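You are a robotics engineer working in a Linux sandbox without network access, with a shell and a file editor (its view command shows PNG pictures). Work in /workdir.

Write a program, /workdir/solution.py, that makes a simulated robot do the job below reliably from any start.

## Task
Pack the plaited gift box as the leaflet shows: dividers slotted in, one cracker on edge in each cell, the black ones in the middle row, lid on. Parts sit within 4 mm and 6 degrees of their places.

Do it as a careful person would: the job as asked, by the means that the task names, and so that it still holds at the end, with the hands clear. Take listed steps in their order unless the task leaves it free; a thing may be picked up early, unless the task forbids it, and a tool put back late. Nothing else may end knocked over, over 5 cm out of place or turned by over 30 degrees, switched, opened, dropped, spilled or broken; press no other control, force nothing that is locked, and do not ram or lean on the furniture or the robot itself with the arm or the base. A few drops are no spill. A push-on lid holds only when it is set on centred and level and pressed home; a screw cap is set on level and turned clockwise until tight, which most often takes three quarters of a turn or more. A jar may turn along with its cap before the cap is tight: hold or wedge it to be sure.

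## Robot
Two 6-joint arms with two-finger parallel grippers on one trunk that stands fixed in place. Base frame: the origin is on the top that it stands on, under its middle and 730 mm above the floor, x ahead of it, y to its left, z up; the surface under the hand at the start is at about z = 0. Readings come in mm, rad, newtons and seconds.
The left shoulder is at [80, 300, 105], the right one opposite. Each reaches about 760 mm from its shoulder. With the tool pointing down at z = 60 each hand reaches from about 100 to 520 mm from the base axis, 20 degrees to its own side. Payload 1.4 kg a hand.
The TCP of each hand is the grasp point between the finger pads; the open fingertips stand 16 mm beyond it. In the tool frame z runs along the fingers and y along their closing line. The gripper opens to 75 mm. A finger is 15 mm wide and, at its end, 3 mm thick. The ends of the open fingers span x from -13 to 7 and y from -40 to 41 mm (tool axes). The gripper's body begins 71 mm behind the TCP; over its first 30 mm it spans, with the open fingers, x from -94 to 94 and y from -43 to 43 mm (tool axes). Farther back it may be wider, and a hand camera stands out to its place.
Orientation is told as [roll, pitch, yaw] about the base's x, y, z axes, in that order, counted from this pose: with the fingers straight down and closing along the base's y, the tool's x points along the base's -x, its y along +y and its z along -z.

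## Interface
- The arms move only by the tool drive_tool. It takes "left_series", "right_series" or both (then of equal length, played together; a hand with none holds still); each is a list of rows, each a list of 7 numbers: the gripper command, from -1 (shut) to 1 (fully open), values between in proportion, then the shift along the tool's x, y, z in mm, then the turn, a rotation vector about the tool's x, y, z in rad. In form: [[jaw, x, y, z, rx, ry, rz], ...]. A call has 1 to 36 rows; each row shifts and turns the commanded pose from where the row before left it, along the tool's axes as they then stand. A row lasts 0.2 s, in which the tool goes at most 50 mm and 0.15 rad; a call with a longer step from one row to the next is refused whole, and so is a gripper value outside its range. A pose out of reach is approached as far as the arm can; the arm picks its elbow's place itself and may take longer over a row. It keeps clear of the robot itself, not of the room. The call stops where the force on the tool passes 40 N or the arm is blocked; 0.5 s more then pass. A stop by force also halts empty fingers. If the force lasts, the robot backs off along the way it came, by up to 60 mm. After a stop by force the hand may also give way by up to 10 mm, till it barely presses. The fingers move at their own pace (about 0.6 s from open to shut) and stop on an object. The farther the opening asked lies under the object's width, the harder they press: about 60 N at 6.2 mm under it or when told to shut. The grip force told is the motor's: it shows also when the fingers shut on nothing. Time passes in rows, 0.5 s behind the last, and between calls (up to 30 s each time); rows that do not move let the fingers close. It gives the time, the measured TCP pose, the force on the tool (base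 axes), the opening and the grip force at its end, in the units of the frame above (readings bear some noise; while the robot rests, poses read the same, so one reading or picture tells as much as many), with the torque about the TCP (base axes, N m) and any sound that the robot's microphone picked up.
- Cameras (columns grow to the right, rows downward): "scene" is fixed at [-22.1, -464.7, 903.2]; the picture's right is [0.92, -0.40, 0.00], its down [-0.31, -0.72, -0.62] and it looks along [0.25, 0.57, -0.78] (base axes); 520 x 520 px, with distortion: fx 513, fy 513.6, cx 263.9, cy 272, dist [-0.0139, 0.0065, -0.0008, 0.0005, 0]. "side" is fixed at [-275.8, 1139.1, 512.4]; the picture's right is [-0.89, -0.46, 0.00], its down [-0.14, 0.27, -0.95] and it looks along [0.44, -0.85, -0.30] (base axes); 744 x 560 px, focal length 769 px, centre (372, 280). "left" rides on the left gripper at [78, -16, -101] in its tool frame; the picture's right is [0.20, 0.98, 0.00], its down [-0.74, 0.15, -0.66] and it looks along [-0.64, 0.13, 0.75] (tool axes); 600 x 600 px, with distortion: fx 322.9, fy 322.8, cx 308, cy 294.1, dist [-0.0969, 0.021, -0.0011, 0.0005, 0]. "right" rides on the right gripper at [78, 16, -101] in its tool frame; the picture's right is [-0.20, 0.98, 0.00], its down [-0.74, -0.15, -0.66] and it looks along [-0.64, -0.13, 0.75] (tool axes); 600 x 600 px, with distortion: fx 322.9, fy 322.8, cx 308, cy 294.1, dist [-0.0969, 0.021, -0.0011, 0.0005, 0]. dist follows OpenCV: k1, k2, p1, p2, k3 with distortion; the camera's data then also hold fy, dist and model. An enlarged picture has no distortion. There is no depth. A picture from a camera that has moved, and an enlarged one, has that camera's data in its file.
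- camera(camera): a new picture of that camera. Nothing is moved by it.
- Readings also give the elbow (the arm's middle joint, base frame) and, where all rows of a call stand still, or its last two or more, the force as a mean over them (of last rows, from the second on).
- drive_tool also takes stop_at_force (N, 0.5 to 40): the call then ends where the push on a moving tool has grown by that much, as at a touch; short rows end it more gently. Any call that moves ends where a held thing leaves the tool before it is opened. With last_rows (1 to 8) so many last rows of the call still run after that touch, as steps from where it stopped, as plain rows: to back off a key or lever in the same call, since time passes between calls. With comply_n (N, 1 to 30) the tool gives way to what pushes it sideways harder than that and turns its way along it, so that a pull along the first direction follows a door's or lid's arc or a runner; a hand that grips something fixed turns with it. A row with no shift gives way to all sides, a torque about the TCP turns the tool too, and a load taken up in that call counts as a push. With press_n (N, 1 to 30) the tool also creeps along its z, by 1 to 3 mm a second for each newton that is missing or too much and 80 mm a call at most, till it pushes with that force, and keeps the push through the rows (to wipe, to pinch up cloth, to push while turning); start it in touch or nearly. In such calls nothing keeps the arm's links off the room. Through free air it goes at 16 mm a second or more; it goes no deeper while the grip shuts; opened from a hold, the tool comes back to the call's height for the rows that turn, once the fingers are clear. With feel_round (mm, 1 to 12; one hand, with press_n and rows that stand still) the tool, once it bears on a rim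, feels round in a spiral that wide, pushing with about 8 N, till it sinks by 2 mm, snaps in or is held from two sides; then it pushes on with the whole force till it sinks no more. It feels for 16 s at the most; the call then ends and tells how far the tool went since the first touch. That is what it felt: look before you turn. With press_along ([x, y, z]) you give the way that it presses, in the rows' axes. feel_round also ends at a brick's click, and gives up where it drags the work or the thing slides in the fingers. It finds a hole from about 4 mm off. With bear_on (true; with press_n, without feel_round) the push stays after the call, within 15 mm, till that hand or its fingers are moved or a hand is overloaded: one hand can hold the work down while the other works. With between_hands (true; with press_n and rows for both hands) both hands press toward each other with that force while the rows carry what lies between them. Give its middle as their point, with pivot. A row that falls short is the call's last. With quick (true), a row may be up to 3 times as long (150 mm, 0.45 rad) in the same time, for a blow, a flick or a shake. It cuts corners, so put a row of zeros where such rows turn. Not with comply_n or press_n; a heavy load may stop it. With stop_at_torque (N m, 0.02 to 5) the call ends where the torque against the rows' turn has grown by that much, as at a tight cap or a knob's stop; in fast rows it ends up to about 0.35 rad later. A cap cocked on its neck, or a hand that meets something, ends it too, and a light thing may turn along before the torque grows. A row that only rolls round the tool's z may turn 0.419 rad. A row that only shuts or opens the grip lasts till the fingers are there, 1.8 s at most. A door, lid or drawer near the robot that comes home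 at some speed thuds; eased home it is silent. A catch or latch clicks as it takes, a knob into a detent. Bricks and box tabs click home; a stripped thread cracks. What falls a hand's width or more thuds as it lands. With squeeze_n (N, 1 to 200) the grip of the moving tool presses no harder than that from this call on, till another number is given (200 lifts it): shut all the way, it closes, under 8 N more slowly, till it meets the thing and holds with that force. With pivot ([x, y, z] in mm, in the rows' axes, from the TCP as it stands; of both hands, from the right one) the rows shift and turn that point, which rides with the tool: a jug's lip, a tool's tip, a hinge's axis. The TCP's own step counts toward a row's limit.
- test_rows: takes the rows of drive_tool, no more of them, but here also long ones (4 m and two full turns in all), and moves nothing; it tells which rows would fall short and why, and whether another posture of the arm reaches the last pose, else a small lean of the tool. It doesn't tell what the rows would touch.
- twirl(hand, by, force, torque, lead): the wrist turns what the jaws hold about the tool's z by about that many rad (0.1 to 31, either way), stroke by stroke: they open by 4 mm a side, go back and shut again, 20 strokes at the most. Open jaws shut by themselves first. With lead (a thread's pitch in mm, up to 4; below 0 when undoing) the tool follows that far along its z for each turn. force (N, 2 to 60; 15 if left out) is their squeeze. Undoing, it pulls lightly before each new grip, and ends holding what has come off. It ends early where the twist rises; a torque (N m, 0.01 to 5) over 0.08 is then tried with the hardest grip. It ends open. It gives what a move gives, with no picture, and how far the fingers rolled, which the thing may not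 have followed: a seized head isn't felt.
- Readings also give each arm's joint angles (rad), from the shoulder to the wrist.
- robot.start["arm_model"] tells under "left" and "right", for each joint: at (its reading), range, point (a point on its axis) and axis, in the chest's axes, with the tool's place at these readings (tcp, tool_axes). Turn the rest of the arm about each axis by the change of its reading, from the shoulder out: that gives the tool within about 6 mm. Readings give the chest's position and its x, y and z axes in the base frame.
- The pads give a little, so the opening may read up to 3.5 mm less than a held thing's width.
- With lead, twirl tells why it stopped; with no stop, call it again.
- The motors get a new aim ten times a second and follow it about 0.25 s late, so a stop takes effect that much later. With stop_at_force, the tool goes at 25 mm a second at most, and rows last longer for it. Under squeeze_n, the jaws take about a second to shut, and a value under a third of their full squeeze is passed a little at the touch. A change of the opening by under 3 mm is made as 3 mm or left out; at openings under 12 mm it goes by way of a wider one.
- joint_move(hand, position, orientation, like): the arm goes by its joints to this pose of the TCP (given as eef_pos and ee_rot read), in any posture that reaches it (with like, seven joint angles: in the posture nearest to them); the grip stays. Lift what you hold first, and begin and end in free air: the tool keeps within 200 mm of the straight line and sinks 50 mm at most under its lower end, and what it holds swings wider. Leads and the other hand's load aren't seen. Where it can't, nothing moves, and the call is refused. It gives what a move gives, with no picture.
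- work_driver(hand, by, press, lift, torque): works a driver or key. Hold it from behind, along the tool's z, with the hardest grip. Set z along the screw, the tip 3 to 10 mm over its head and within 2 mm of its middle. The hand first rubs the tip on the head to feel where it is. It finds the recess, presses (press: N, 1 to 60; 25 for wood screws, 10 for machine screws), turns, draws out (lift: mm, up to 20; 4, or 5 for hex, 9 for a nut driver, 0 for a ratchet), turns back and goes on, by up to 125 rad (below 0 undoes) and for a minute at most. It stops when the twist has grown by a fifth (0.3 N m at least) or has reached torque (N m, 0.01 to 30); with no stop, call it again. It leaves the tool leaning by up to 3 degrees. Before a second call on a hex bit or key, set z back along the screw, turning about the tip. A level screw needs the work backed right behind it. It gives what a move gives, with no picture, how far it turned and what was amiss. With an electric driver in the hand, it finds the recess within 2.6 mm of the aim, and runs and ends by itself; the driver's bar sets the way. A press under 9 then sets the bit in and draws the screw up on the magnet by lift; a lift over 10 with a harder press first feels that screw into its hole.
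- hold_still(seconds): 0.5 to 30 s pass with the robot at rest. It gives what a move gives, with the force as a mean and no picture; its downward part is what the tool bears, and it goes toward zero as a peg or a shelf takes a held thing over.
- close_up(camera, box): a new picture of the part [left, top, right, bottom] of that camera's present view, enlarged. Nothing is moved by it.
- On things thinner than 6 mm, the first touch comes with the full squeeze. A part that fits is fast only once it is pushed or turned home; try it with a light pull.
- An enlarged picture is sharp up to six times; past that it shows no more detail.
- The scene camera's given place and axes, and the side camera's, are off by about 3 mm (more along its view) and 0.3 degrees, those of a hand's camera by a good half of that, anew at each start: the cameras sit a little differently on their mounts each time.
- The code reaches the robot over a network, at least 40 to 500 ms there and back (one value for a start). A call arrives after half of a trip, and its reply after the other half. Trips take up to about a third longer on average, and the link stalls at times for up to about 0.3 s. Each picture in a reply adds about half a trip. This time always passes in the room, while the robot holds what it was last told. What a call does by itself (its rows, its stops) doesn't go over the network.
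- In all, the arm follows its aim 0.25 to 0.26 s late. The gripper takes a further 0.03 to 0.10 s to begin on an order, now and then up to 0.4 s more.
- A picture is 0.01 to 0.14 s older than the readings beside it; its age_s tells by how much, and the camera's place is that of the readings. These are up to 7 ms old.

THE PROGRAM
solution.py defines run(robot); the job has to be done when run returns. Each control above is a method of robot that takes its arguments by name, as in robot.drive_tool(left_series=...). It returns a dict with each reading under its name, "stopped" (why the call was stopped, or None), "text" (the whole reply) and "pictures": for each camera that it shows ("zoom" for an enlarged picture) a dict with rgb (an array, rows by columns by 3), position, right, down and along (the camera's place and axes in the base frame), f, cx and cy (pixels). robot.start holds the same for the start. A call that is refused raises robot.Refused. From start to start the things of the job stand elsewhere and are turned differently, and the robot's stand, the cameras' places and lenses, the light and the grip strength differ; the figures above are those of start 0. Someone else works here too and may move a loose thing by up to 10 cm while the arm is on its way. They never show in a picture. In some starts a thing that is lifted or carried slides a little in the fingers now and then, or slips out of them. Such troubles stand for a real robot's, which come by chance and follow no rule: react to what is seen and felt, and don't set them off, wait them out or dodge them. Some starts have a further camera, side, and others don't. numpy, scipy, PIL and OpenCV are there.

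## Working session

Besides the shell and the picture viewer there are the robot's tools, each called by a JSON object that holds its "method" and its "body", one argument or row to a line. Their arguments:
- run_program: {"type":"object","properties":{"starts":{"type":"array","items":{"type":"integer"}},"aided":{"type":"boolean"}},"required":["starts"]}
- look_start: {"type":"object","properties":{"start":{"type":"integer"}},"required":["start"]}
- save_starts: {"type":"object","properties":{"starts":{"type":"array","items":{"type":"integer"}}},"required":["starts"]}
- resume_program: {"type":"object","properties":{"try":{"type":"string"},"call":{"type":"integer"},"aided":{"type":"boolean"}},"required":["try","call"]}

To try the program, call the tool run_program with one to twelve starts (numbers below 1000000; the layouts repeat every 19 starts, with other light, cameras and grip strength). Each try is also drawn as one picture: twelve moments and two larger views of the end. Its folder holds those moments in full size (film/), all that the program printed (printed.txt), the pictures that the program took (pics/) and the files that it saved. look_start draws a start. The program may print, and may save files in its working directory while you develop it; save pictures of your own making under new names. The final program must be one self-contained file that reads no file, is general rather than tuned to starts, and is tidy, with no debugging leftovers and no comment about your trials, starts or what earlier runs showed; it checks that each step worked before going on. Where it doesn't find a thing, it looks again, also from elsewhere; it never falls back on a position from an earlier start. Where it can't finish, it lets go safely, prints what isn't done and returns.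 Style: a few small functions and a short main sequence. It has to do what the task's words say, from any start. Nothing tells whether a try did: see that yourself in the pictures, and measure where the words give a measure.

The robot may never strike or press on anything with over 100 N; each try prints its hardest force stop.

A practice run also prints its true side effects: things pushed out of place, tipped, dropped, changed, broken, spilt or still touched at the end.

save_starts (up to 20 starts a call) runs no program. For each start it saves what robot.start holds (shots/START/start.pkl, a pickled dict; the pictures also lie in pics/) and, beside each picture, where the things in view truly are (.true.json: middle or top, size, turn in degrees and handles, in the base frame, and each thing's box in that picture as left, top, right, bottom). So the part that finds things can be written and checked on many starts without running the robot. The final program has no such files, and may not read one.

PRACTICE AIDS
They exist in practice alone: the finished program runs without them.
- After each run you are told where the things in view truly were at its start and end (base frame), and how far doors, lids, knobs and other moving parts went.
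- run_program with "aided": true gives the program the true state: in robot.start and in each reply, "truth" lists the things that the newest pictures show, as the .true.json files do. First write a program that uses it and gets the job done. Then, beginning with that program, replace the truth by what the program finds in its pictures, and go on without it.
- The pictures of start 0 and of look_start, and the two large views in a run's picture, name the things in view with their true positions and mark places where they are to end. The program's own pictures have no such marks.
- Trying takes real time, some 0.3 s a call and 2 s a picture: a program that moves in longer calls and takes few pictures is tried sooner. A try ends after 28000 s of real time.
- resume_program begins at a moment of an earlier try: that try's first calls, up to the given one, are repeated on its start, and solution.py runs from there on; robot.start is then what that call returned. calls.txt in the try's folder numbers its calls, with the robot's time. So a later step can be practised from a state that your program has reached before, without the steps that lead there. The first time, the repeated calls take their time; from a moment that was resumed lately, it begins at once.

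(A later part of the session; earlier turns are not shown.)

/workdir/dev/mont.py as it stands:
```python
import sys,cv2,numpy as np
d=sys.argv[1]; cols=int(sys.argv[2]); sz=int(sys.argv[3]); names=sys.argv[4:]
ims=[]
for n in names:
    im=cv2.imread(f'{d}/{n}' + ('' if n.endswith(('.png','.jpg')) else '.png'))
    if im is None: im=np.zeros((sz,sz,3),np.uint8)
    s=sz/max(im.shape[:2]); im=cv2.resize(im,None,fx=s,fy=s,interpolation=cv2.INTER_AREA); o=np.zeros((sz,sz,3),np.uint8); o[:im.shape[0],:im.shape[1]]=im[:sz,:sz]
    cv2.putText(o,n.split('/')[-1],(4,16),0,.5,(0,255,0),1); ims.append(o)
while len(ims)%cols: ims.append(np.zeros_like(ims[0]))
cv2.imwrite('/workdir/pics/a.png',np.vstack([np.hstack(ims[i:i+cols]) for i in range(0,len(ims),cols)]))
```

```bash
cd /workdir; show(){ echo "#### $1"; grep 'TROUBLE\|^==\|SHARP\|GRIP\|^FOUND.* in \(box\|block\)' runs/065_start$1/log.txt | sed 's/mount.*//; s/ | .*//; s/  */ /g; s/TROUBLE/!!/' | cut -c1-130 | awk -v pat="$2" '$0~pat{f=1} f' | head -$3; }; show 213 'slip@299' 17; show 231 'slip@267' 14; show 211 'slip@370' 14; show 211 'slip@307' 16; show 229 'slip@351' 16
```

```text
#### 213
!! long slip@299,30,129
SHARP [1.46, 1.17] [277.4 8.7 23.8] [ 0. 0.7 -0.7] true-est [-8.6 1.3 -7.6] y0 t28
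!! long no hand can get at it
SHARP [1.29, 1.15] [277.4 15.1 23.5] [ 0. 0.7 -0.7] true-est [-2.2 1.2 -7.9] y0 t28
!! long no hand can get at it
SHARP [0.91, 0.74] [551.9 582.8 1.6] [-0. 1. 0.] 
== long left False [ 0.3 -1. -0. ] 64 [529.9 582.7 1.6] [-0. 0. 1.]
!! long the hand is held up
SHARP [0.33, 0.33] [436.6 417. 32.4] [-0.4 -0.9 0.3] 
SHARP [0.39, 0.48] [425.9 421.5 -17.8] [ 0.1 -0.8 0.6] 
SHARP [0.33, 0.37] [450. 430.5 7. ] [-0. -1. 0.1] 
SHARP [0.49, 0.46] [ 269.9 -530.2 86.1] [ 0.9 -0.4 0. ] 
SHARP [0.53, 0.39] [ 156.4 -490.1 28.5] [-0.2 0.1 -1. ] 
== long right False [ 0. -0. 1.] 23 [ 152.6 -493.3 50. ] [-0.2 -0.1 1. ]
GRIP [4.8 0.3 0.3 0. 0. 0.3] 
!! long the fingers shut on nothing
SHARP [0.23, 0.22] [ 129.7 -476.7 74.2] [ 0.6 -0.5 -0.6] 
#### 231
!! long slip@267,-47,132
SHARP [0.14, 0.2] [135.5 168.8 78.3] [-1. 0.2 0.1] 
SHARP [0.56, 0.61] [ 384.8 -574.5 55.4] [-0.3 0.8 0.6] 
== long right False [ 0. -1. -0.] 64 [ 383. -556.8 42.4] [0.3 0.6 0.8]
GRIP [-1.1 -0. 0.2 -0.1 -0.2 0.3] 
!! long the fingers shut on nothing
SHARP [0.62, 0.36] [ 296.6 -598.1 21.5] [ 0. -0.8 0.6] 
== long right False [-0. 0.9 -0.4] 62 [ 296.3 -580.4 8.4] [0. 0.2 1. ]
GRIP [-4.2 -0.2 -1.9 0.2 -0.1 -0.2] 
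!! long the fingers shut on nothing
SHARP [0.27, 0.27] [ 279.4 -605.9 54.8] [-0.1 -0.8 0.6] 
SHARP [0.24, 0.21] [ 245. -638.2 47.7] [-0. -0.9 0.5] 
SHARP [0.22, 0.18] [ 375.4 -618. 43. ] [-0. -0.9 0.5] 
SHARP [0.76, 0.71] [ 445.7 -600.9 1.5] [-0. 1. 0.] 
#### 211
!! long slip@370,-40,131
SHARP [0.45, 0.77] [ 412. -613.6 19.5] [0. 0.7 0.7] 
== long right False [ 0. -0.9 -0.4] 62 [ 412.1 -598.2 3.8] [-0. 0.3 0.9]
GRIP [-0.5 4.4 -0.1 0. -0.6 0. ] 
!! long the hand does not get there
SHARP [0.29, 0.32] [ 350.3 -623.4 19.8] [0.1 0.8 0.7] 
SHARP [0.24, 0.2] [ 382.7 -666. 23.8] [0.3 0.9 0.5] 
SHARP [0.18, 0.22] [ 275.5 -659.9 82.5] [0.2 1. 0.1] 
SHARP [0.12, 0.12] [ 395.5 -619.9 36.4] [0.1 0.8 0.5] 
SHARP [0.53, 0.69] [ 210.1 -602.2 9.3] [-0.1 0.6 -0.8] 
!! long no hand can get at it
SHARP [0.5, 0.47] [ 228.3 -595.7 43.6] [-0.1 -0.7 0.7] 
== long right False [-0. 0.9 -0.4] 62 [ 229.7 -579.5 28.6] [-0.1 0.3 1. ]
GRIP [-2.9 -0.2 0.1 -0.2 -0.1 -0.1] 
#### 211
!! long slip@307,-61,131
SHARP [0.05, 0.05] [ 409.5 -669.3 64. ] [-0.5 0.7 -0.5] 
SHARP [0.88, 0.95] [ 209.9 -599.7 42.3] [-0.1 0.6 0.8] 
== long right False [ 0. -0.9 -0.4] 62 [ 209. -585.4 25.5] [0. 0.4 0.9]
GRIP [-5.9 -0.2 -7.1 -0. -0.3 -0.7] 
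!! long the hand does not get there
SHARP [0.32, 0.3] [ 188. -637.1 71.8] [0. 0.9 0.4] 
SHARP [0.21, 0.2] [ 134.7 -638. 37.3] [ 0.6 -0.7 -0.2] 
SHARP [0.74, 0.37] [ 243.7 -606. 33. ] [-0.1 -0.8 0.6] 
== long right False [-0. 0.9 -0.4] 62 [ 243.1 -589.2 18.8] [-0.1 0.2 1. ]
!! long the hand is held up
SHARP [0.16, 0.23] [ 211. -662.3 1.5] [-0. -1. -0.] 
SHARP [0.76, 0.69] [ 272. -606.3 30.4] [0.1 0.8 0.5] 
== long right False [ 0. -1. -0.] 64 [ 271.8 -587.4 19.1] [-0.2 0.5 0.8]
!! long the hand is held up
SHARP [0.05, 0.05] [ 329.1 -639.4 22. ] [-0. 0. -1.] 
#### 229
!! long slip@351,21,139
SHARP [1.96, 2.22] [364.6 58.9 40.2] [0.2 1. 0.2] true-est [ 0.6 -1. -2.7] y-2 t79
== long left False [ 0. -1. -0.] 64 [386.3 56.9 36.8] [0.2 0.2 1. ]
GRIP [-1.1 0.7 -2.5 -0.3 -0. 0.2] 
!! long the fingers shut on something else
SHARP [2.03, 2.24] [363.1 60.9 39.3] [-0.2 -1. 0.1] true-est [-0.8 0. -3. ] y-1 t78
== long left False [-0.3 1. -0. ] 64 [384.8 59.3 36. ] [0.2 0.2 1. ]
GRIP [ 0.3 -0.1 -0.1 0.1 0.6 -0.3] 
!! long the fingers shut on something else
SHARP [2.26, 2.0] [363.4 61.2 39.4] [0.2 1. 0.1] true-est [ 1.2 -0.3 -2.8] y0 t78
== long left False [ 0. -0.9 -0.4] 53.5 [385.1 59.8 36.2] [-0.3 0.2 0.9]
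GRIP [-1.8 0.7 -1.9 -0.4 -0.2 -0.7] 
!! long it has turned in the fingers
SHARP [1.49, 1.18] [561.3 55. 1.6] [-0. 1. -0.] 
!! long no hand can get at it
SHARP [1.79, 1.6] [562. 25.1 1.6] [-0. 1. 0.] 
```

```bash
cd /workdir; python3 dev/mont.py runs 3 460 065_start213/fail0.png 065_start231/fail1.png 065_start211/fail0.png 065_start211/fail1.png 065_start229/fail0.png 065_start222/fail1.png
```

```text
(no output)
```

View /workdir/pics/a.png

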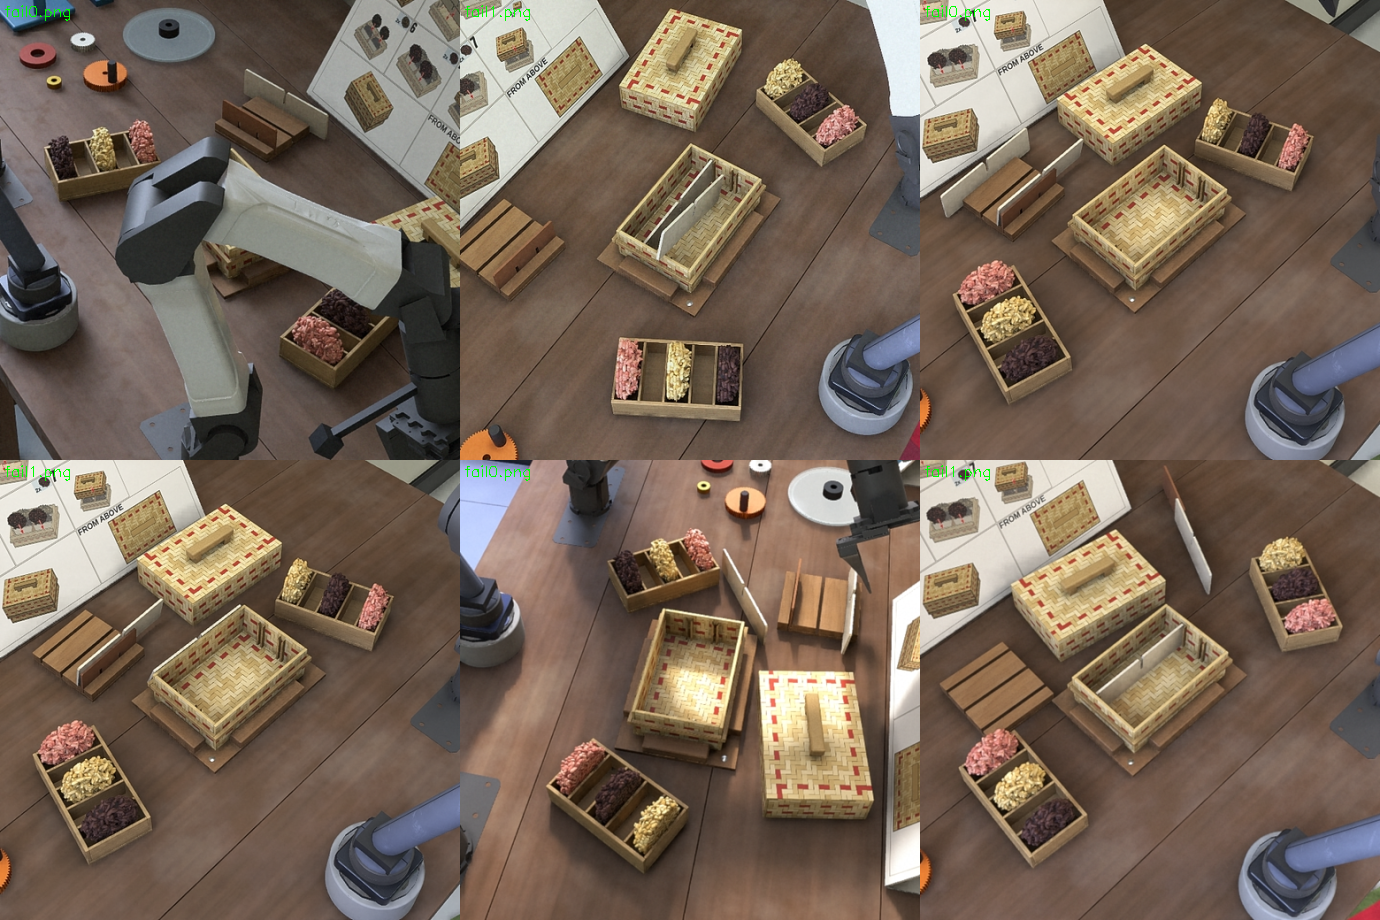

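```bash
cd /workdir; cat dev/build.sh; wc -l dev/p*.py; cat dev/p1_geom.py dev/p2_models.py
```

```text
#!/bin/bash
cd /workdir/dev
if [ "$1" = clean ]; then cat p1_geom.py p2_models.py p3_vision.py p4_arm.py p5_plan.py p6_job.py | grep -v '^ *note(\|^ *scene_shot(' > ../solution.py
else cat p1_geom.py p2_models.py p3_vision.py p4_arm.py p5_plan.py dbg.py p6_job.py "$@" > ../solution.py; fi
python3 -m py_compile ../solution.py && wc -l ../solution.py
   97 dev/p1_geom.py
  200 dev/p2_models.py
  258 dev/p3_vision.py
  244 dev/p4_arm.py
  183 dev/p5_plan.py
  464 dev/p6_job.py
    3 dev/patch1.py
 1449 total
"""Packs the plaited gift box: long dividers, short divider, black, yellow and pink crackers, lid.

Every thing has a small model of coloured convex parts. The scene camera finds the things; the hand
camera fits the same models before each grip and while a part is lowered, because the arm's own
readings are too rough for the slots. Lengths are in mm, angles in rad, poses are 4 x 4 matrices.
"""
import collections
import contextlib
import functools
import itertools

import cv2
import numpy as np
from scipy.ndimage import gaussian_filter1d
from scipy.spatial import ConvexHull, KDTree
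from scipy.spatial.transform import Rotation

inv = np.linalg.inv
norm = np.linalg.norm


class Hopeless(Exception):
    """The job cannot be finished."""


class Trouble(Exception):
    """A step did not work out, but may do so at another attempt."""


class Lost(Trouble):
    """The thing given as its argument is not where it was last seen."""

    def __str__(self):
        return f'the {self.args[0].name} cannot be seen where expected'


class Slipped(Trouble):
    """The part has left the fingers, at the spot given as its argument."""

    def __str__(self):
        return 'it slips out of the fingers'


# ---------------------------------------------------------------- poses

def frame(shift=(0, 0, 0), turn=(0, 0, 0)):
    pose = np.eye(4)
    pose[:3, :3] = cv2.Rodrigues(np.array(turn, float))[0]
    pose[:3, 3] = shift
    return pose


def upright(shift, yaw):
    return frame(shift, (0, 0, yaw))


def above(pose, height):
    return frame((0, 0, height)) @ pose


def turn_of(pose):
    return Rotation.from_matrix(pose[:3, :3]).as_rotvec()


def yaw_of(pose):
    return np.arctan2(pose[1, 0], pose[0, 0])


def levelled(pose, height=0.0):
    return upright((*pose[:2, 3], height), yaw_of(pose))


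def mapped(pose, points):
    return np.asarray(points, float) @ pose[:3, :3].T + pose[:3, 3]


def gap(pose, other, points):
    """How far these points of a thing at pose lie from those at the other pose, at most."""
    return norm(mapped(pose, points) - mapped(other, points), axis=1).max()


def frames(shifts, turns):
    poses = np.tile(np.eye(4), (len(shifts), 1, 1))
    poses[:, :3, 3], poses[:, :3, :3] = shifts, turns.as_matrix()
    return poses


def scatter(spot, reach, count):
    """Poses turned anyhow, within reach of a spot."""
    random = np.random.default_rng(0)
    return frames(spot + random.uniform(-1, 1, (count, 3)) * reach, Rotation.random(count, random))


BOTH_WAYS = (np.eye(4), upright((0, 0, 0), np.pi))
DOWN, NOWHERE = frame(turn=(0, np.pi, 0)), frame((0, 0, 5000))


# ---------------------------------------------------------------- models of the things

# Colours are log(red / green), log(green / blue) and a quarter of log(green).
COLOUR = {name: np.array(value) for name, value in dict(
    table=(0.25, 0.22, 1.12), straw=(0.14, 0.42, 1.28), red=(0.85, 0.20, 1.02), cream=(0.05, 0.11, 1.30),
    brown=(0.42, 0.45, 1.18), oak=(0.30, 0.36, 1.13), black=(0.35, 0.03, 0.95), yellow=(0.15, 0.55, 1.30),
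    pink=(0.50, 0.12, 1.25), grey=(0.02, 0.0, 1.03), dark=(0.25, 0.22, 0.9), shade=(0.30, 0.30, 0.85)).items()}
MIX = np.float32([[1, 0, 0], [-1, 1, 0.25], [0, -1, 0]])

# How a part looks, in evened colours and grain: the mean and the spread.
LOOKS = {'black': ((0.40, 0.14, -0.45, -0.10), (0.055, 0.075, 0.10, 0.06)),
         'yellow': ((0.31, 0.73, -0.04, -0.105), (0.075, 0.10, 0.115, 0.045)),
         'pink': ((0.75, 0.26, -0.12, -0.11), (0.14, 0.065, 0.115, 0.04)),
         'long': ((0.18, 0.31, 0.03, -0.225), (0.065, 0.10, 0.17, 0.075)),
         'short': ((0.50, 0.43, -0.28, -0.2), (0.045, 0.065, 0.10, 0.05)),
         'lid': ((0.38, 0.53, -0.04, -0.16), (0.17, 0.09, 0.16, 0.045))}


def faces(hull):
    return np.unique(hull.equations.round(5) + 0.0, axis=0).astype(np.float32)


def skin(hull, count):
    """Points spread evenly over a hull, and their normals."""
    facets = hull.points[hull.simplices]
    areas = norm(np.cross(facets[:, 1] - facets[:, 0], facets[:, 2] - facets[:, 0]), axis=1)
    shares = (np.arange(int(count))[:, None] * (0.8192, 0.6710, 0.5497) + 0.5) % 1
    index = np.searchsorted(np.cumsum(areas) / areas.sum(), shares[:, 0])
    a, b = np.sqrt(shares[:, 1:2]), shares[:, 2:]
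    return (1 - a) * facets[index, 0] + a * (1 - b) * facets[index, 1] + a * b * facets[index, 2], hull.equations[index, :3]


class Shape:
    """Convex parts with their colours, points along their edges and round their red tiles, and a cloud all over them."""

    def __init__(self, parts, tiles=()):
        self.corners = np.vstack([corners for corners, _ in parts])
        self.middle = (self.corners.min(0) + self.corners.max(0)) / 2
        self.parts, edges, skins = [], [], []
        for corners, colour in parts:
            hull = ConvexHull(corners)
            planes = hull.equations
            self.parts.append((faces(hull), COLOUR[colour]))
            skins.append(skin(hull, hull.area / 50)[0])
            edges += [(*corners[np.intersect1d(hull.simplices[i], hull.simplices[j])], np.zeros(3))
                      for i, row in enumerate(hull.neighbors) for j in row
                      if j > i and planes[i, :3] @ planes[j, :3] < 0.99]
        edges += [(tile[i - 1], tile[i], (tile[i - 2] - tile[i - 1]) / 2) for tile in tiles for i in range(4)]
        marks = []
        for a, b, inward in edges:
            count = max(3, int(norm(b - a) / 3))
            marks += [(a + (b - a) * (i + 0.5) / count, (b - a) / norm(b - a), inward) for i in range(count)]
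        self.points, self.tangents, self.inward = np.array(marks).transpose(1, 0, 2)
        self.cloud = np.vstack([self.points[::2], *skins])


class Thing:
    """A thing at its present pose. Its holder is what it stands in, or the thing itself."""

    def __init__(self, name, shape, pose):
        self.name, self.shape, self.pose, self.holder = name, shape, pose, self

    def corners(self):
        return mapped(self.pose, self.shape.corners)

    def middle(self):
        return mapped(self.pose, self.shape.middle)


def cuboid(x, y, z):
    return np.array(list(itertools.product(x, y, z)), float)


def slab(a, b, z):
    return cuboid((-a, a), (-b, b), z)


def walls(a, b, thick, z):
    return [wall for s in (-1, 1) for wall in (cuboid((-a, a), (s * b, s * (b - thick)), z),
                                               cuboid((s * a, s * (a - thick)), (-b, b), z))]


def plate(outline, half=1.5):
    return np.array([(x, y, z) for x, z in outline for y in (-half, half)], float)


def painted(colour, solids):
    return [(solid, colour) for solid in solids]


def red_tiles(corner, across, up, columns, rows, phase=1):
    """The whole red tiles of a twill panel: the third strip from each side; on walls only the level ones."""
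    spans = [(i, j, 2, 1) for j in (2, rows - 3) for i in range(columns - 1) if (i - j) % 4 == phase]
    if rows > 8:
        spans = [span for span in spans if 2 < span[0] < columns - 4]
        spans += [(i, j, 1, 2) for i in (2, columns - 3) for j in range(3, rows - 4) if (i - j + 1) % 4 == phase]
    steps = np.array([np.divide(across, columns), np.divide(up, rows)])
    return [corner + np.array([(i, j), (i + w, j), (i + w, j + h), (i, j + h)]) @ steps for i, j, w, h in spans]


def wall_tiles(a, b, thick, z, columns, inside=False):
    """Red tiles on the outer or the inner faces of four walls."""
    x, y, up = (thick - a, thick - b, z[1] - z[0]) if inside else (a, b, z[1] - z[0])
    return [tile for s in (-1, 1) for tile in
            red_tiles((-a * s, -y * s, z[0]), (2 * a * s, 0, 0), (0, 0, up), columns[0], 8)
            + red_tiles((-x * s, (b - thick) * s, z[0]), (0, 2 * (thick - b) * s, 0), (0, 0, up), columns[1], 8)]


TABLE_MIDDLE, TABLE_REACH = np.array([305, 0, 30]), np.array([245, 750, 30])
FLOOR, LEDGE, RIM, RADIUS = 9.5, 41.0, 58.0, 33.5
JIG = Shape(painted('oak', [slab(104.5, 76, (0, 6))] + [stop * (s, s, 1) for s in (-1, 1) for stop in (
    cuboid((-59, 59), (56, 75.5), (6, 18)), cuboid((84, 103), (-39.5, 39.5), (6, 18)))]))
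BOX = Shape(painted('straw', walls(83, 55, 4, (6, RIM)) + walls(88, 60, 5, (LEDGE - 6, LEDGE)) + [slab(82, 54, (6, FLOOR))]),
            red_tiles((-83, -55, FLOOR), (166, 0, 0), (0, 110, 0), 28, 18, phase=3)
            + wall_tiles(83.25, 55.25, 4.25, (FLOOR, 57.3), (28, 17)) + wall_tiles(83, 55, 4, (FLOOR, 57.3), (28, 17), inside=True))
LID = Shape(painted('straw', [slab(87, 59, (0, 47)), slab(38.5, 8, (59, 71))]
                    + [cuboid((22 * s, 34 * s), (-6, 6), (47, 59)) for s in (-1, 1)]),
            red_tiles((-87, -59, 47.25), (174, 0, 0), (0, 118, 0), 29, 20) + wall_tiles(87.25, 59.25, 3.25, (-0.5, 43.5), (29, 19)))
LONG = Shape(painted('cream', [plate([(2, 0), (75, 0), (78, 3), (78, 41), (75, 44), (5, 44), (2, 40)]) * (s, 1, 1)
                               for s in (-1, 1)] + [slab(2, 1.5, (0, 22))]))
SHORT = Shape(painted('brown', [plate([(-50, 22), (50, 22), (50, 41), (47, 44), (-47, 44), (-50, 41)]),
                                slab(15.5, 1.5, (0, 22))]
                      + [plate([(19.5, 0), (47, 0), (50, 3), (50, 22), (19.5, 22)]) * (s, 1, 1) for s in (-1, 1)]))
BLOCK = Shape(painted('oak', [cuboid((-50, 50), y, (0, 16.2)) * (1, s, 1) for y in ((2, 36), (40, 55)) for s in (-1, 1)])
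              + painted('shade', [slab(49, 2, (0, 14)) + (0, y, 0) for y in (-38, 0, 38)]))
STAND = Shape(painted('straw', walls(39.8, 72, 3.9, (0, 34.3)) + [slab(39, 70, (0, 5))]
                      + [slab(39, 1.5, (0, 34.3)) + (0, y, 0) for y in (-42, -14, 14, 42)]))
CIRCLE = np.array([(np.cos(a), np.sin(a)) for a in np.arange(0.5, 12) * np.pi / 6])
CRACKER = {colour: Shape([(np.vstack([plate(33 * CIRCLE, 6), plate(29 * CIRCLE, 10.5)]), colour)]) for colour in ('black', 'yellow', 'pink')}
DIVIDERS = ('long', 'short')
# The room behind the box that is left to the leaflet's easel.
EASEL = Shape(painted('cream', [np.vstack([cuboid((-220, 220), (260, 420), [0]), cuboid((-220, 220), [420], [245])])]))

# What is sought on the table: how many of it, and the ways in which it may be filled.
SOUGHT = {
    'box': (1, [[('box', BOX, 0, 0), ('jig', JIG, 0, 0)]]),
    'lid': (1, [[('lid', LID, 0, 0)]]),
    'stand': (2, [[('stand', STAND, 0, 0)] + [(colour, CRACKER[colour], y, 5 + RADIUS) for colour, y in zip(CRACKER, places)]
                  for places in ((-56, 0, 56), (0, 56, -56), (-56, 56, 0))]),
    'block': (1, [[('block', BLOCK, 0, 0), ('short', SHORT, -38, 5), ('long', LONG, 0, 5), ('long', LONG, 38, 5)]])}

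ACROSS = upright((0, 0, FLOOR), np.pi / 2)
# The leaflet's steps: a part's name and its place in the box, whose y points away from the robot.
STEPS = ([('long', frame((0, y, FLOOR))) for y in (17.5, -17.5)] + [('short', ACROSS)]
         + [(colour, frame((x, y, FLOOR + RADIUS))) for colour, y in (('black', 0), ('yellow', 35), ('pink', -35))
            for x in (-40.25, 40.25)] + [('lid', frame((0, 0, LEDGE)))])

# The places in which a holder keeps a part upright.
SEATS = ([('stand', name, frame((0, y, 5 + RADIUS))) for name in CRACKER for y in range(-56, 57, 28)]
         + [('block', name, frame((0, y, 5))) for name in DIVIDERS for y in (-38, 0, 38)]
         + [('box', other, place) for name, place in STEPS for other in (CRACKER if name in CRACKER else [name])])

# The ways in which a part comes to rest on the table.
RESTS = {'lid': [np.eye(4)], **dict.fromkeys(DIVIDERS, [frame((0, 0, 1.5), (np.pi / 2, 0, 0)), np.eye(4)]),
         **dict.fromkeys(CRACKER, [frame((0, 0, 11.5), (np.pi / 2, 0, 0)), frame((0, 0, RADIUS))])}

# A grip, in the part's axes: the hand's pose, its way back, the part's width there, the opening on the way in,
# whether the part can be packed so, and its merit.
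Grip = collections.namedtuple('Grip', 'pose back width opening packs merit')


def grips(spots, width, tilts=(-0.3, 0, 0.3), packs=False, merit=0):
    """Grips with the fingertips at these poses, whose y is the closing line and whose z is the way back."""
    return [Grip(way @ spot @ frame(turn=(0, -tilt, 0)) @ DOWN @ frame((1.5, 0, -16)), (way @ spot)[:3, 2], width,
                 min(width + slack, 75), packs, merit + slack / 30 - abs(tilt - 0.2 * packs))
            for way in BOTH_WAYS for spot in spots for tilt in tilts for slack in (20, 11.5)]


def either_end(x, y, z, turn):
    return [frame((end * x, y, z), turn) @ way for end in (-1, 1) for way in BOTH_WAYS]


def divider_grips(x, z, tilt, half):
    """By the faces from above; else by the edges, square or aslant, or by the faces from below or from an end."""
    return (grips([frame((x, 0, z))], 3, np.arange(-0.1, tilt + 0.01, 0.05), packs=True)
            + grips(either_end(half * 0.72, 5.5, 22, (np.pi / 2, 0, 0)), 44)
            + grips([spot @ frame((0, 0, -14)) for slant in (-0.45, 0.45)
                     for spot in either_end(half * 0.72, 0, 22, (np.pi / 2 + slant, 0, 0))], 42, merit=-0.5)
            + grips(either_end(half * 0.7, 0, 17, (0, np.pi, 0)), 3)
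            + grips([frame((half - 18, 0, 22), (0, np.pi / 2, 0)) @ way for way in BOTH_WAYS], 3))


# How a part is handled: its grips, the opening at which it is let go, the height over its place at which it begins
# to enter, and the turns that leave it the same.
Handling = collections.namedtuple('Handling', 'grips release entry spins', defaults=[[np.eye(4)]])
HANDLING = {'long': Handling(divider_grips(-8, 27, 0.5, 78), 13, 49), 'short': Handling(divider_grips(0, 33, 0.35, 50), 13, 48),
            'lid': Handling(grips([frame((0, 0, 55))], 16, np.arange(-0.1, 0.61, 0.05), packs=True)
                            + grips([frame((0, 57.5, 20), (0, np.pi, 0)) @ way for way in BOTH_WAYS], 3), 30, RIM - LEDGE),
            **dict.fromkeys(CRACKER, Handling(grips([frame((0, 0, 17))], 23, np.arange(-0.35, 0.61, 0.05), packs=True)
                                              + grips([frame((0, 0, 22))], 23, np.arange(-0.3, 0.61, 0.1), packs=True, merit=-0.4)
                                              + grips([frame((0, 9, 0), (np.pi / 2, 0, 0))], 68), 27, 44,
                                              [frame(turn=(0, turn, 0)) for turn in np.arange(12) * np.pi / 6]))}

# The lid goes on with one corner first: its height, how far it stands out at that corner, and its share of the slant.
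LID_WAY = [(height, 1.5, 1) for height in (52, 45, 39, 34, 29, 25, 22)] + [
    (20.5, 0.3, 1), (19, -0.5, 1), (15, -0.5, 1), (11, -0.3, 0.6), (8, 0, 0.2), (5, 0, 0)]
# Where a part is tried again, along and across its place, when it does not go in.
OFFSETS = [(0, 0), (0, 0), (2, 0), (-2, 0), (1, 1.5), (-1, -1.5), (-1, 1.5), (1, -1.5), (3.5, 0), (-3.5, 0)]
```

```bash
cd /workdir; cat dev/p3_vision.py
```

```text
# ---------------------------------------------------------------- seeing

def camera_pose(picture):
    pose = frame(picture['position'])
    pose[:3, :3] = Rotation.from_matrix(np.c_[picture['right'], picture['down'], picture['along']]).as_matrix()
    return pose


class View:
    """A picture in the colours of COLOUR, its camera, and a mask of what the robot hides."""

    def __init__(self, picture):
        self.pose = camera_pose(picture)
        self.lens = np.array([[picture['f'], 0, picture['cx'] - 0.5],
                              [0, picture.get('fy', picture['f']), picture['cy'] - 0.5], [0, 0, 1]])
        logs = np.log(cv2.GaussianBlur(picture['rgb'].astype(np.float32), (0, 0), 0.7) + 6)
        self.colours = logs @ MIX
        self.clear = np.ones(logs.shape[:2], np.uint8)

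    def pixels(self, points):
        seen = (points - self.pose[:3, 3]) @ (self.pose[:3, :3] @ self.lens.T)
        return seen[..., :2] / np.maximum(seen[..., 2:], 1.0)

    def rays(self, pixels):
        return np.c_[pixels, np.ones(len(pixels))] @ inv(self.lens).T @ self.pose[:3, :3].T

    def hide(self, solids):
        for corners in solids:
            if mapped(inv(self.pose), corners)[:, 2].max() > 0:
                cv2.fillConvexPoly(self.clear, cv2.convexHull(self.pixels(corners).clip(-9e3, 9e3).astype(np.int32)), 0)

    def shows(self, pixels):
        return pick(self.clear, pixels, cv2.INTER_NEAREST, cv2.BORDER_CONSTANT) > 0


def pick(image, pixels, blend=cv2.INTER_LINEAR, border=cv2.BORDER_REPLICATE):
    grid = pixels.astype(np.float32).reshape(len(pixels), -1, 2)
    return cv2.remap(image, grid, None, blend, borderMode=border).reshape(pixels.shape[:-1] + image.shape[2:])


def cast(view, things, pixels):
    """Depth and colour that the models give at these pixels."""
    rays = view.rays(pixels)
    depth = np.full(len(rays), np.inf, np.float32)
    colour = np.tile(COLOUR['table'], (len(rays), 1))
    for thing in things:
        axes = thing.pose[:3, :3]
        eye, local = (view.pose[:3, 3] - thing.pose[:3, 3]) @ axes, (rays @ axes).T.astype(np.float32)
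        for planes, paint in thing.shape.parts:
            slope = planes[:, :3] @ local + np.float32(1e-9)
            cross = -(planes[:, :3] @ eye + planes[:, 3]).astype(np.float32)[:, None] / slope
            entries = np.where(slope < 0, cross, 0)
            entry = entries.max(0)
            hit = np.flatnonzero((entry > 0) & (entry < np.where(slope > 0, cross, np.inf).min(0)) & (entry < depth))
            depth[hit], colour[hit] = entry[hit], paint
            colour[hit, 2] += 0.1 * (planes[entries[:, hit].argmax(0), :3] @ axes[2] - 1)
    return depth, colour


def visible_edges(view, group, others):
    """Edge points of the group that should show: place, pixel, tangent, normal and the colour step across."""
    points = np.vstack([mapped(thing.pose, thing.shape.points) for thing in group])
    tangents = np.vstack([thing.shape.tangents @ thing.pose[:3, :3].T for thing in group])
    inward = np.vstack([thing.shape.inward @ thing.pose[:3, :3].T for thing in group])
    pixels, things = view.pixels(points), [*group, *others]
    keep = view.shows(pixels)
    keep[keep] = cast(view, things, pixels[keep])[0] > (points[keep] - view.pose[:3, 3]) @ view.pose[:3, 2] - 1
    points, pixels, inward = points[keep], pixels[keep], inward[keep]
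    along = view.pixels(points + tangents[keep]) - pixels
    normal = along[:, ::-1] * (1, -1) / (norm(along, axis=1, keepdims=True) + 1e-9)
    step = cast(view, things, pixels + 1.2 * normal)[1] - cast(view, things, pixels - 1.2 * normal)[1]
    side = ((view.pixels(points + inward) - pixels) * normal).sum(1, keepdims=True)
    step = np.where(inward.any(1, keepdims=True), np.sign(side) * (abs(side) > 1) * (COLOUR['red'] - COLOUR['straw']), step)
    keep = norm(step, axis=1) > 0.05
    return points[keep], pixels[keep], along[keep], normal[keep], step[keep]


def edge_profiles(view, pixels, along, normal, step, reach):
    """Across each edge point: offsets, the size of the expected colour step there, and how like it that is."""
    offsets = np.arange(-reach - 1, reach + 1.1, 0.5)
    line = pixels[:, None] + normal[:, None] * offsets[:, None]
    colours = sum(pick(view.colours, line + shift * along[:, None]) for shift in (-0.7, 0, 0.7)) / 3
    change, size = colours[:, 4:] - colours[:, :-4], norm(step, axis=1, keepdims=True)
    strength = np.einsum('nkc,nc->nk', change, step / size).clip(0)
    likeness = np.tanh(2 * strength / np.maximum(size, 0.15)) * strength ** 2 / ((change ** 2).sum(2) + 1e-5)
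    return offsets[2:-2], strength, likeness * view.shows(line[:, 2:-2])


def search_edges(offsets, likeness, gain, done, blurs):
    """The best of many small pose changes, each drawn toward the edges near it."""
    rows, squares = np.arange(len(gain)), np.einsum('ni,nj->nij', gain, gain).reshape(-1, 36)
    trials = np.random.default_rng(0).normal(size=(2000, 6)) * 0.8
    for blur, count in zip(blurs, (50, 20, 8)):
        mass = gaussian_filter1d(likeness, 2 * blur, axis=1, mode='constant') + 1e-6
        middle = gaussian_filter1d(likeness * offsets, 2 * blur, axis=1, mode='constant') / mass
        for _ in range(12):
            index = np.rint((trials @ gain.T - offsets[0]) * 2).astype(int).clip(0, len(offsets) - 1)
            index = index[np.argsort(-mass[rows, index].sum(1))[:count]]
            weight, hold = mass[rows, index] / mass[rows, index].mean(1, keepdims=True), 4 * blur ** 2
            trials = np.linalg.solve((weight @ squares).reshape(-1, 6, 6) + hold * np.eye(6),
                                     ((weight * middle[rows, index]) @ gain - hold * done)[..., None])[..., 0]
    return trials[0]


def settle_edges(offsets, strength, likeness, gain, done):
    """The pose change that lays the edge points on the nearest peaks, by robust least squares."""
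    before, here, after = strength[:, :-2], strength[:, 1:-1], strength[:, 2:]
    peak = (here >= after) & (here > before)
    places = offsets[1:-1] + 0.25 * peak * (after - before) / np.maximum(2 * here - after - before, 1e-6)
    change, rows = np.zeros(6), np.arange(len(gain))
    for width in np.repeat(np.geomspace(offsets[-1] / 2, 0.7, 4), 3):
        weights = (likeness[:, 1:-1] * peak / (1 + ((places - (gain @ change)[:, None]) / width) ** 2)) ** 2
        best = weights.argmax(1)
        weighted = gain * weights[rows, best, None]
        change = np.linalg.solve(weighted.T @ gain + np.eye(6), places[rows, best] @ weighted - done)
    return change


def moved(group, motion):
    return [Thing(thing.name, thing.shape, motion @ thing.pose) for thing in group]


def fit(view, group, others, pivot, spread, tries=1, blur=1.5):
    """Lays the group's edges on the picture. Returns the motion that does so and a score from 0 to 1.

    spread is how far the group may be off, as shifts and turns along the axes of pivot.
    """
    def motion(amount):
        return pivot @ frame(*(amount * spread).reshape(2, 3)) @ inv(pivot)

    def refine(done):
        for stage in range(4):
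            now = motion(done)
            points, pixels, along, normal, step = visible_edges(view, moved(group, now), others)
            if len(points) < 12:
                return 0.0, done
            gain = np.array([((view.pixels(mapped(motion(done + nudge) @ inv(now), points)) - pixels) * normal).sum(1)
                             for nudge in 0.01 * np.eye(6)]).T / 0.01
            reach = round(np.clip(2.5 * np.percentile(norm(gain, axis=1), 80), 6, 90) if stage == 0 else blur * (5 - stage))
            offsets, strength, likeness = edge_profiles(view, pixels, along, normal, step, reach)
            weight = np.minimum(norm(step, axis=1, keepdims=True) / 0.25, 1)
            likeness = likeness * weight
            change = (search_edges(offsets, likeness, gain, done, blur * np.array([3.3, 2, 1])) if stage == 0
                      else settle_edges(offsets, strength, likeness, gain, done))
            done = done + change
        return (likeness * (abs(offsets - (gain @ change)[:, None]) <= blur / 2)).max(1).sum() / weight.sum(), done

    starts = np.random.default_rng(1).normal(size=(tries, 6)) * 0.7 * np.sign(np.arange(tries))[:, None]
    score, done = max(map(refine, starts), key=lambda result: result[0] - 0.001 * result[1] @ result[1])
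    return motion(done), score


def resemblance(view, soft, group, others=(), shifts=np.zeros((1, 3))):
    """For each shift of the group, how like its colours the softened picture is there, from -1 to 1."""
    outline = view.pixels(np.vstack([thing.corners() for thing in group]))
    middle, half = (outline.max(0) + outline.min(0)) / 2, np.ptp(outline, axis=0) * 0.55
    pixels = middle + half * ((np.arange(220)[:, None] * (0.7549, 0.5698) + 0.5) % 1 * 2 - 1)
    rays, eye = view.rays(pixels), view.pose[:3, 3]
    depth, colour = cast(view, [*group, *others], pixels)
    points = eye + rays * np.minimum(depth, eye[2] / np.maximum(-rays[:, 2], 0.1))[:, None]
    spots = view.pixels(points + shifts[:, None])
    shown = view.shows(spots)[..., None].astype(np.float32)
    seen, model = (shown * (values - (shown * values).sum(1, keepdims=True) / (shown.sum(1, keepdims=True) + 1e-3))
                   for values in (pick(soft, spots), colour.astype(np.float32)))
    return 2 * (seen * model).sum((1, 2)) / ((seen ** 2 + model ** 2 + 0.05 * (1 - shown)).sum((1, 2)) + 1e-3)


def scan(view, group, centres, others=()):
    """Seeks an upright group within 100 mm of the centres. Returns its likeliest places as (score, group)."""
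    def placed(pose):
        return moved(group, pose @ inv(group[0].pose))

    def refined(pose, reach, tries):
        motion, score = fit(view, placed(pose), others, pose, np.array([reach, reach, 1, 0.004, 0.004, 0.14]), tries)
        guess = placed(levelled(motion @ pose))
        return score + resemblance(view, soft, guess, others)[0] / 4, guess

    distance = norm(np.mean(centres, axis=0) - view.pose[:3, 3])
    soft = cv2.GaussianBlur(view.colours, (0, 0), 3.5 * view.lens[0, 0] / distance)
    shifts, guesses, poses = cuboid(np.arange(-96, 97, 12), np.arange(-96, 97, 12), [0]), [], []
    for centre, yaw in itertools.product(centres, np.arange(24) * np.pi / 12):
        scores = resemblance(view, soft, placed(upright(centre, yaw)), shifts=shifts)
        guesses.append((scores.max(), upright(centre + shifts[scores.argmax()], yaw)))
    for _, pose in sorted(guesses, key=lambda guess: -guess[0]):
        if all(norm((pose - other)[:2] * (60, 60, 0, 1)) > 35 for other in poses):
            poses.append(pose)
    found = [refined(pose, 8, 2) for pose in poses[:16]]
    best = max(found, key=lambda place: place[0])[1][0].pose
    return found + [refined(best @ way, 20, 5) for way in BOTH_WAYS]


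def evened(colours):
    """Colours with the cameras' bleaching of bright places undone."""
    return np.log(-np.log(1 - np.exp(colours @ inv(MIX)).clip(1, 258) / 266)) @ MIX


def likelihood(seen, mean, spread):
    return -5 * np.log1p((((seen - mean) / spread) ** 2).sum(-1) / 6) - np.log(spread).sum(-1)


def evidence(view, part, others):
    """At half size: how much each pixel speaks for a part and against the other things, and the depth of those."""
    light = view.colours[..., 2]
    grain = cv2.medianBlur(cv2.GaussianBlur(abs(light - cv2.GaussianBlur(light, (0, 0), 3)), (0, 0), 2), 5)
    seen = np.dstack([evened(cv2.GaussianBlur(view.colours, (0, 0), 1.5)), np.log(9 * grain + 0.05) / 10])[::2, ::2]
    pixels = 2.0 * np.indices(seen.shape[:2])[::-1].reshape(2, -1).T
    depth, known, rays = (values.reshape(seen.shape[:2] + (-1,)) for values in (*cast(view, others, pixels), view.rays(pixels)))
    ground = view.pose[:3, 3] + rays * np.minimum(depth, view.pose[2, 3] / np.maximum(-rays[..., 2:], 0.01))
    on_table, on_robot = (abs(ground - TABLE_MIDDLE) < TABLE_REACH)[..., :2].all(2), (abs(abs(ground[..., :2]) - (0, 300)) < 120).all(2)
    valid = (view.clear[::2, ::2] > 0) & on_table & ~on_robot
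    surfaces, rest = (known @ (100, 10, 20)).round(), np.full(valid.shape, 2.3)
    if valid.any():
        seen[..., :3] -= np.median((seen[..., :3] - evened(known))[valid], axis=0)
    guessed = cast(view, [part], pixels)[0].reshape(valid.shape) < depth[..., 0]
    look, spread = np.array(LOOKS[part.name])
    if (guessed & valid).sum() > 50:
        look = look + (np.median(seen[guessed & valid], axis=0) - look).clip(-spread, spread)
    own = likelihood(seen, look, spread)
    bare = valid & (cv2.dilate(np.uint8(guessed), np.ones((3, 3))) == 0)
    for surface in np.unique(surfaces[bare]):
        samples, near = seen[bare & (surfaces == surface)], cv2.dilate(np.uint8(surfaces == surface), np.ones((5, 5))) > 0
        mean = np.median(samples, axis=0)
        spread = np.hypot(1.48 * np.median(abs(samples - mean), axis=0), 0.03)
        rest[near] = np.maximum(rest[near], likelihood(seen[near], mean, spread))
    return view, np.float32(np.dstack([valid * np.tanh((own - rest) / 2), np.minimum(depth, 9e3)]))


def coverage(view, clue, spots, normals, seeds):
    """For each set of points on a hull, how much of the evidence they cover: about -1 to 1 if they are as far off as their seed."""
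    rays = spots - view.pose[:3, 3]
    like, behind = pick(clue, view.pixels(spots) / 2, border=cv2.BORDER_CONSTANT).transpose(2, 0, 1)
    area = (-(normals * rays).sum(2)).clip(0) / norm(rays, axis=2) ** 3 * ((seeds - view.pose)[:, None, :3, 3] ** 2).sum(2)
    return 4 * (like * area * (rays @ view.pose[:3, 2] < behind + 4)).mean(1)


def hunt(clues, shape, seeds, spread, obstacles=()):
    """The pose near one of the seeds at which a shape's outline fits the evidence best, and a score.

    The rows of spread are the shifts and turns by which it may be off. It has to rest on the table or the obstacles.
    """
    hull, random = ConvexHull(shape.corners - shape.middle), np.random.default_rng(0)
    (points, normals), planes = skin(hull, 2000), faces(hull)
    seeds, amounts = np.array(seeds) @ frame(shape.middle), np.zeros((len(seeds), 6))
    for keep, step, count in np.geomspace((min(60 + len(seeds) / 50, 600), 1, 30), (15, 0.05, 2000), 16):
        poses = seeds @ frames((amounts @ spread)[:, :3], Rotation.from_rotvec((amounts @ spread)[:, 3:]))
        lowest = (poses[:, 2, :3] @ hull.points.T).min(1)
        poses[:, 2, 3] = np.maximum(poses[:, 2, 3], -lowest - 1)
        axes, places = poses[:, :3, :3], poses[:, None, :3, 3]
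        spots, facing = (vectors[:int(count)] @ axes.transpose(0, 2, 1) for vectors in (points, normals))
        scores = np.mean([coverage(*clue, spots + places, facing, seeds) for clue in clues], axis=0) - 0.0005 * (amounts ** 2).sum(1)
        if len(obstacles) and len(poses) < 2000:
            room = np.array([(planes[:, :3] @ local.T + planes[:, 3:]).max(0) for local in np.float32((obstacles - places) @ axes)])
            scores -= 0.003 * (-room - 0.5).clip(0, 4).sum(1) + 0.01 * (np.minimum(room.min(1), poses[:, 2, 3] + lowest) - 2).clip(0)
        best = np.repeat(np.resize(np.argsort(-scores)[:int(keep)], int(keep)), 8)
        seeds, amounts = seeds[best], amounts[best] + random.normal(size=(len(best), 6)) * step * (np.arange(len(best)) % 8 / 5)[:, None]
    return poses[best[0]] @ frame(-shape.middle), scores[best[0]]
```

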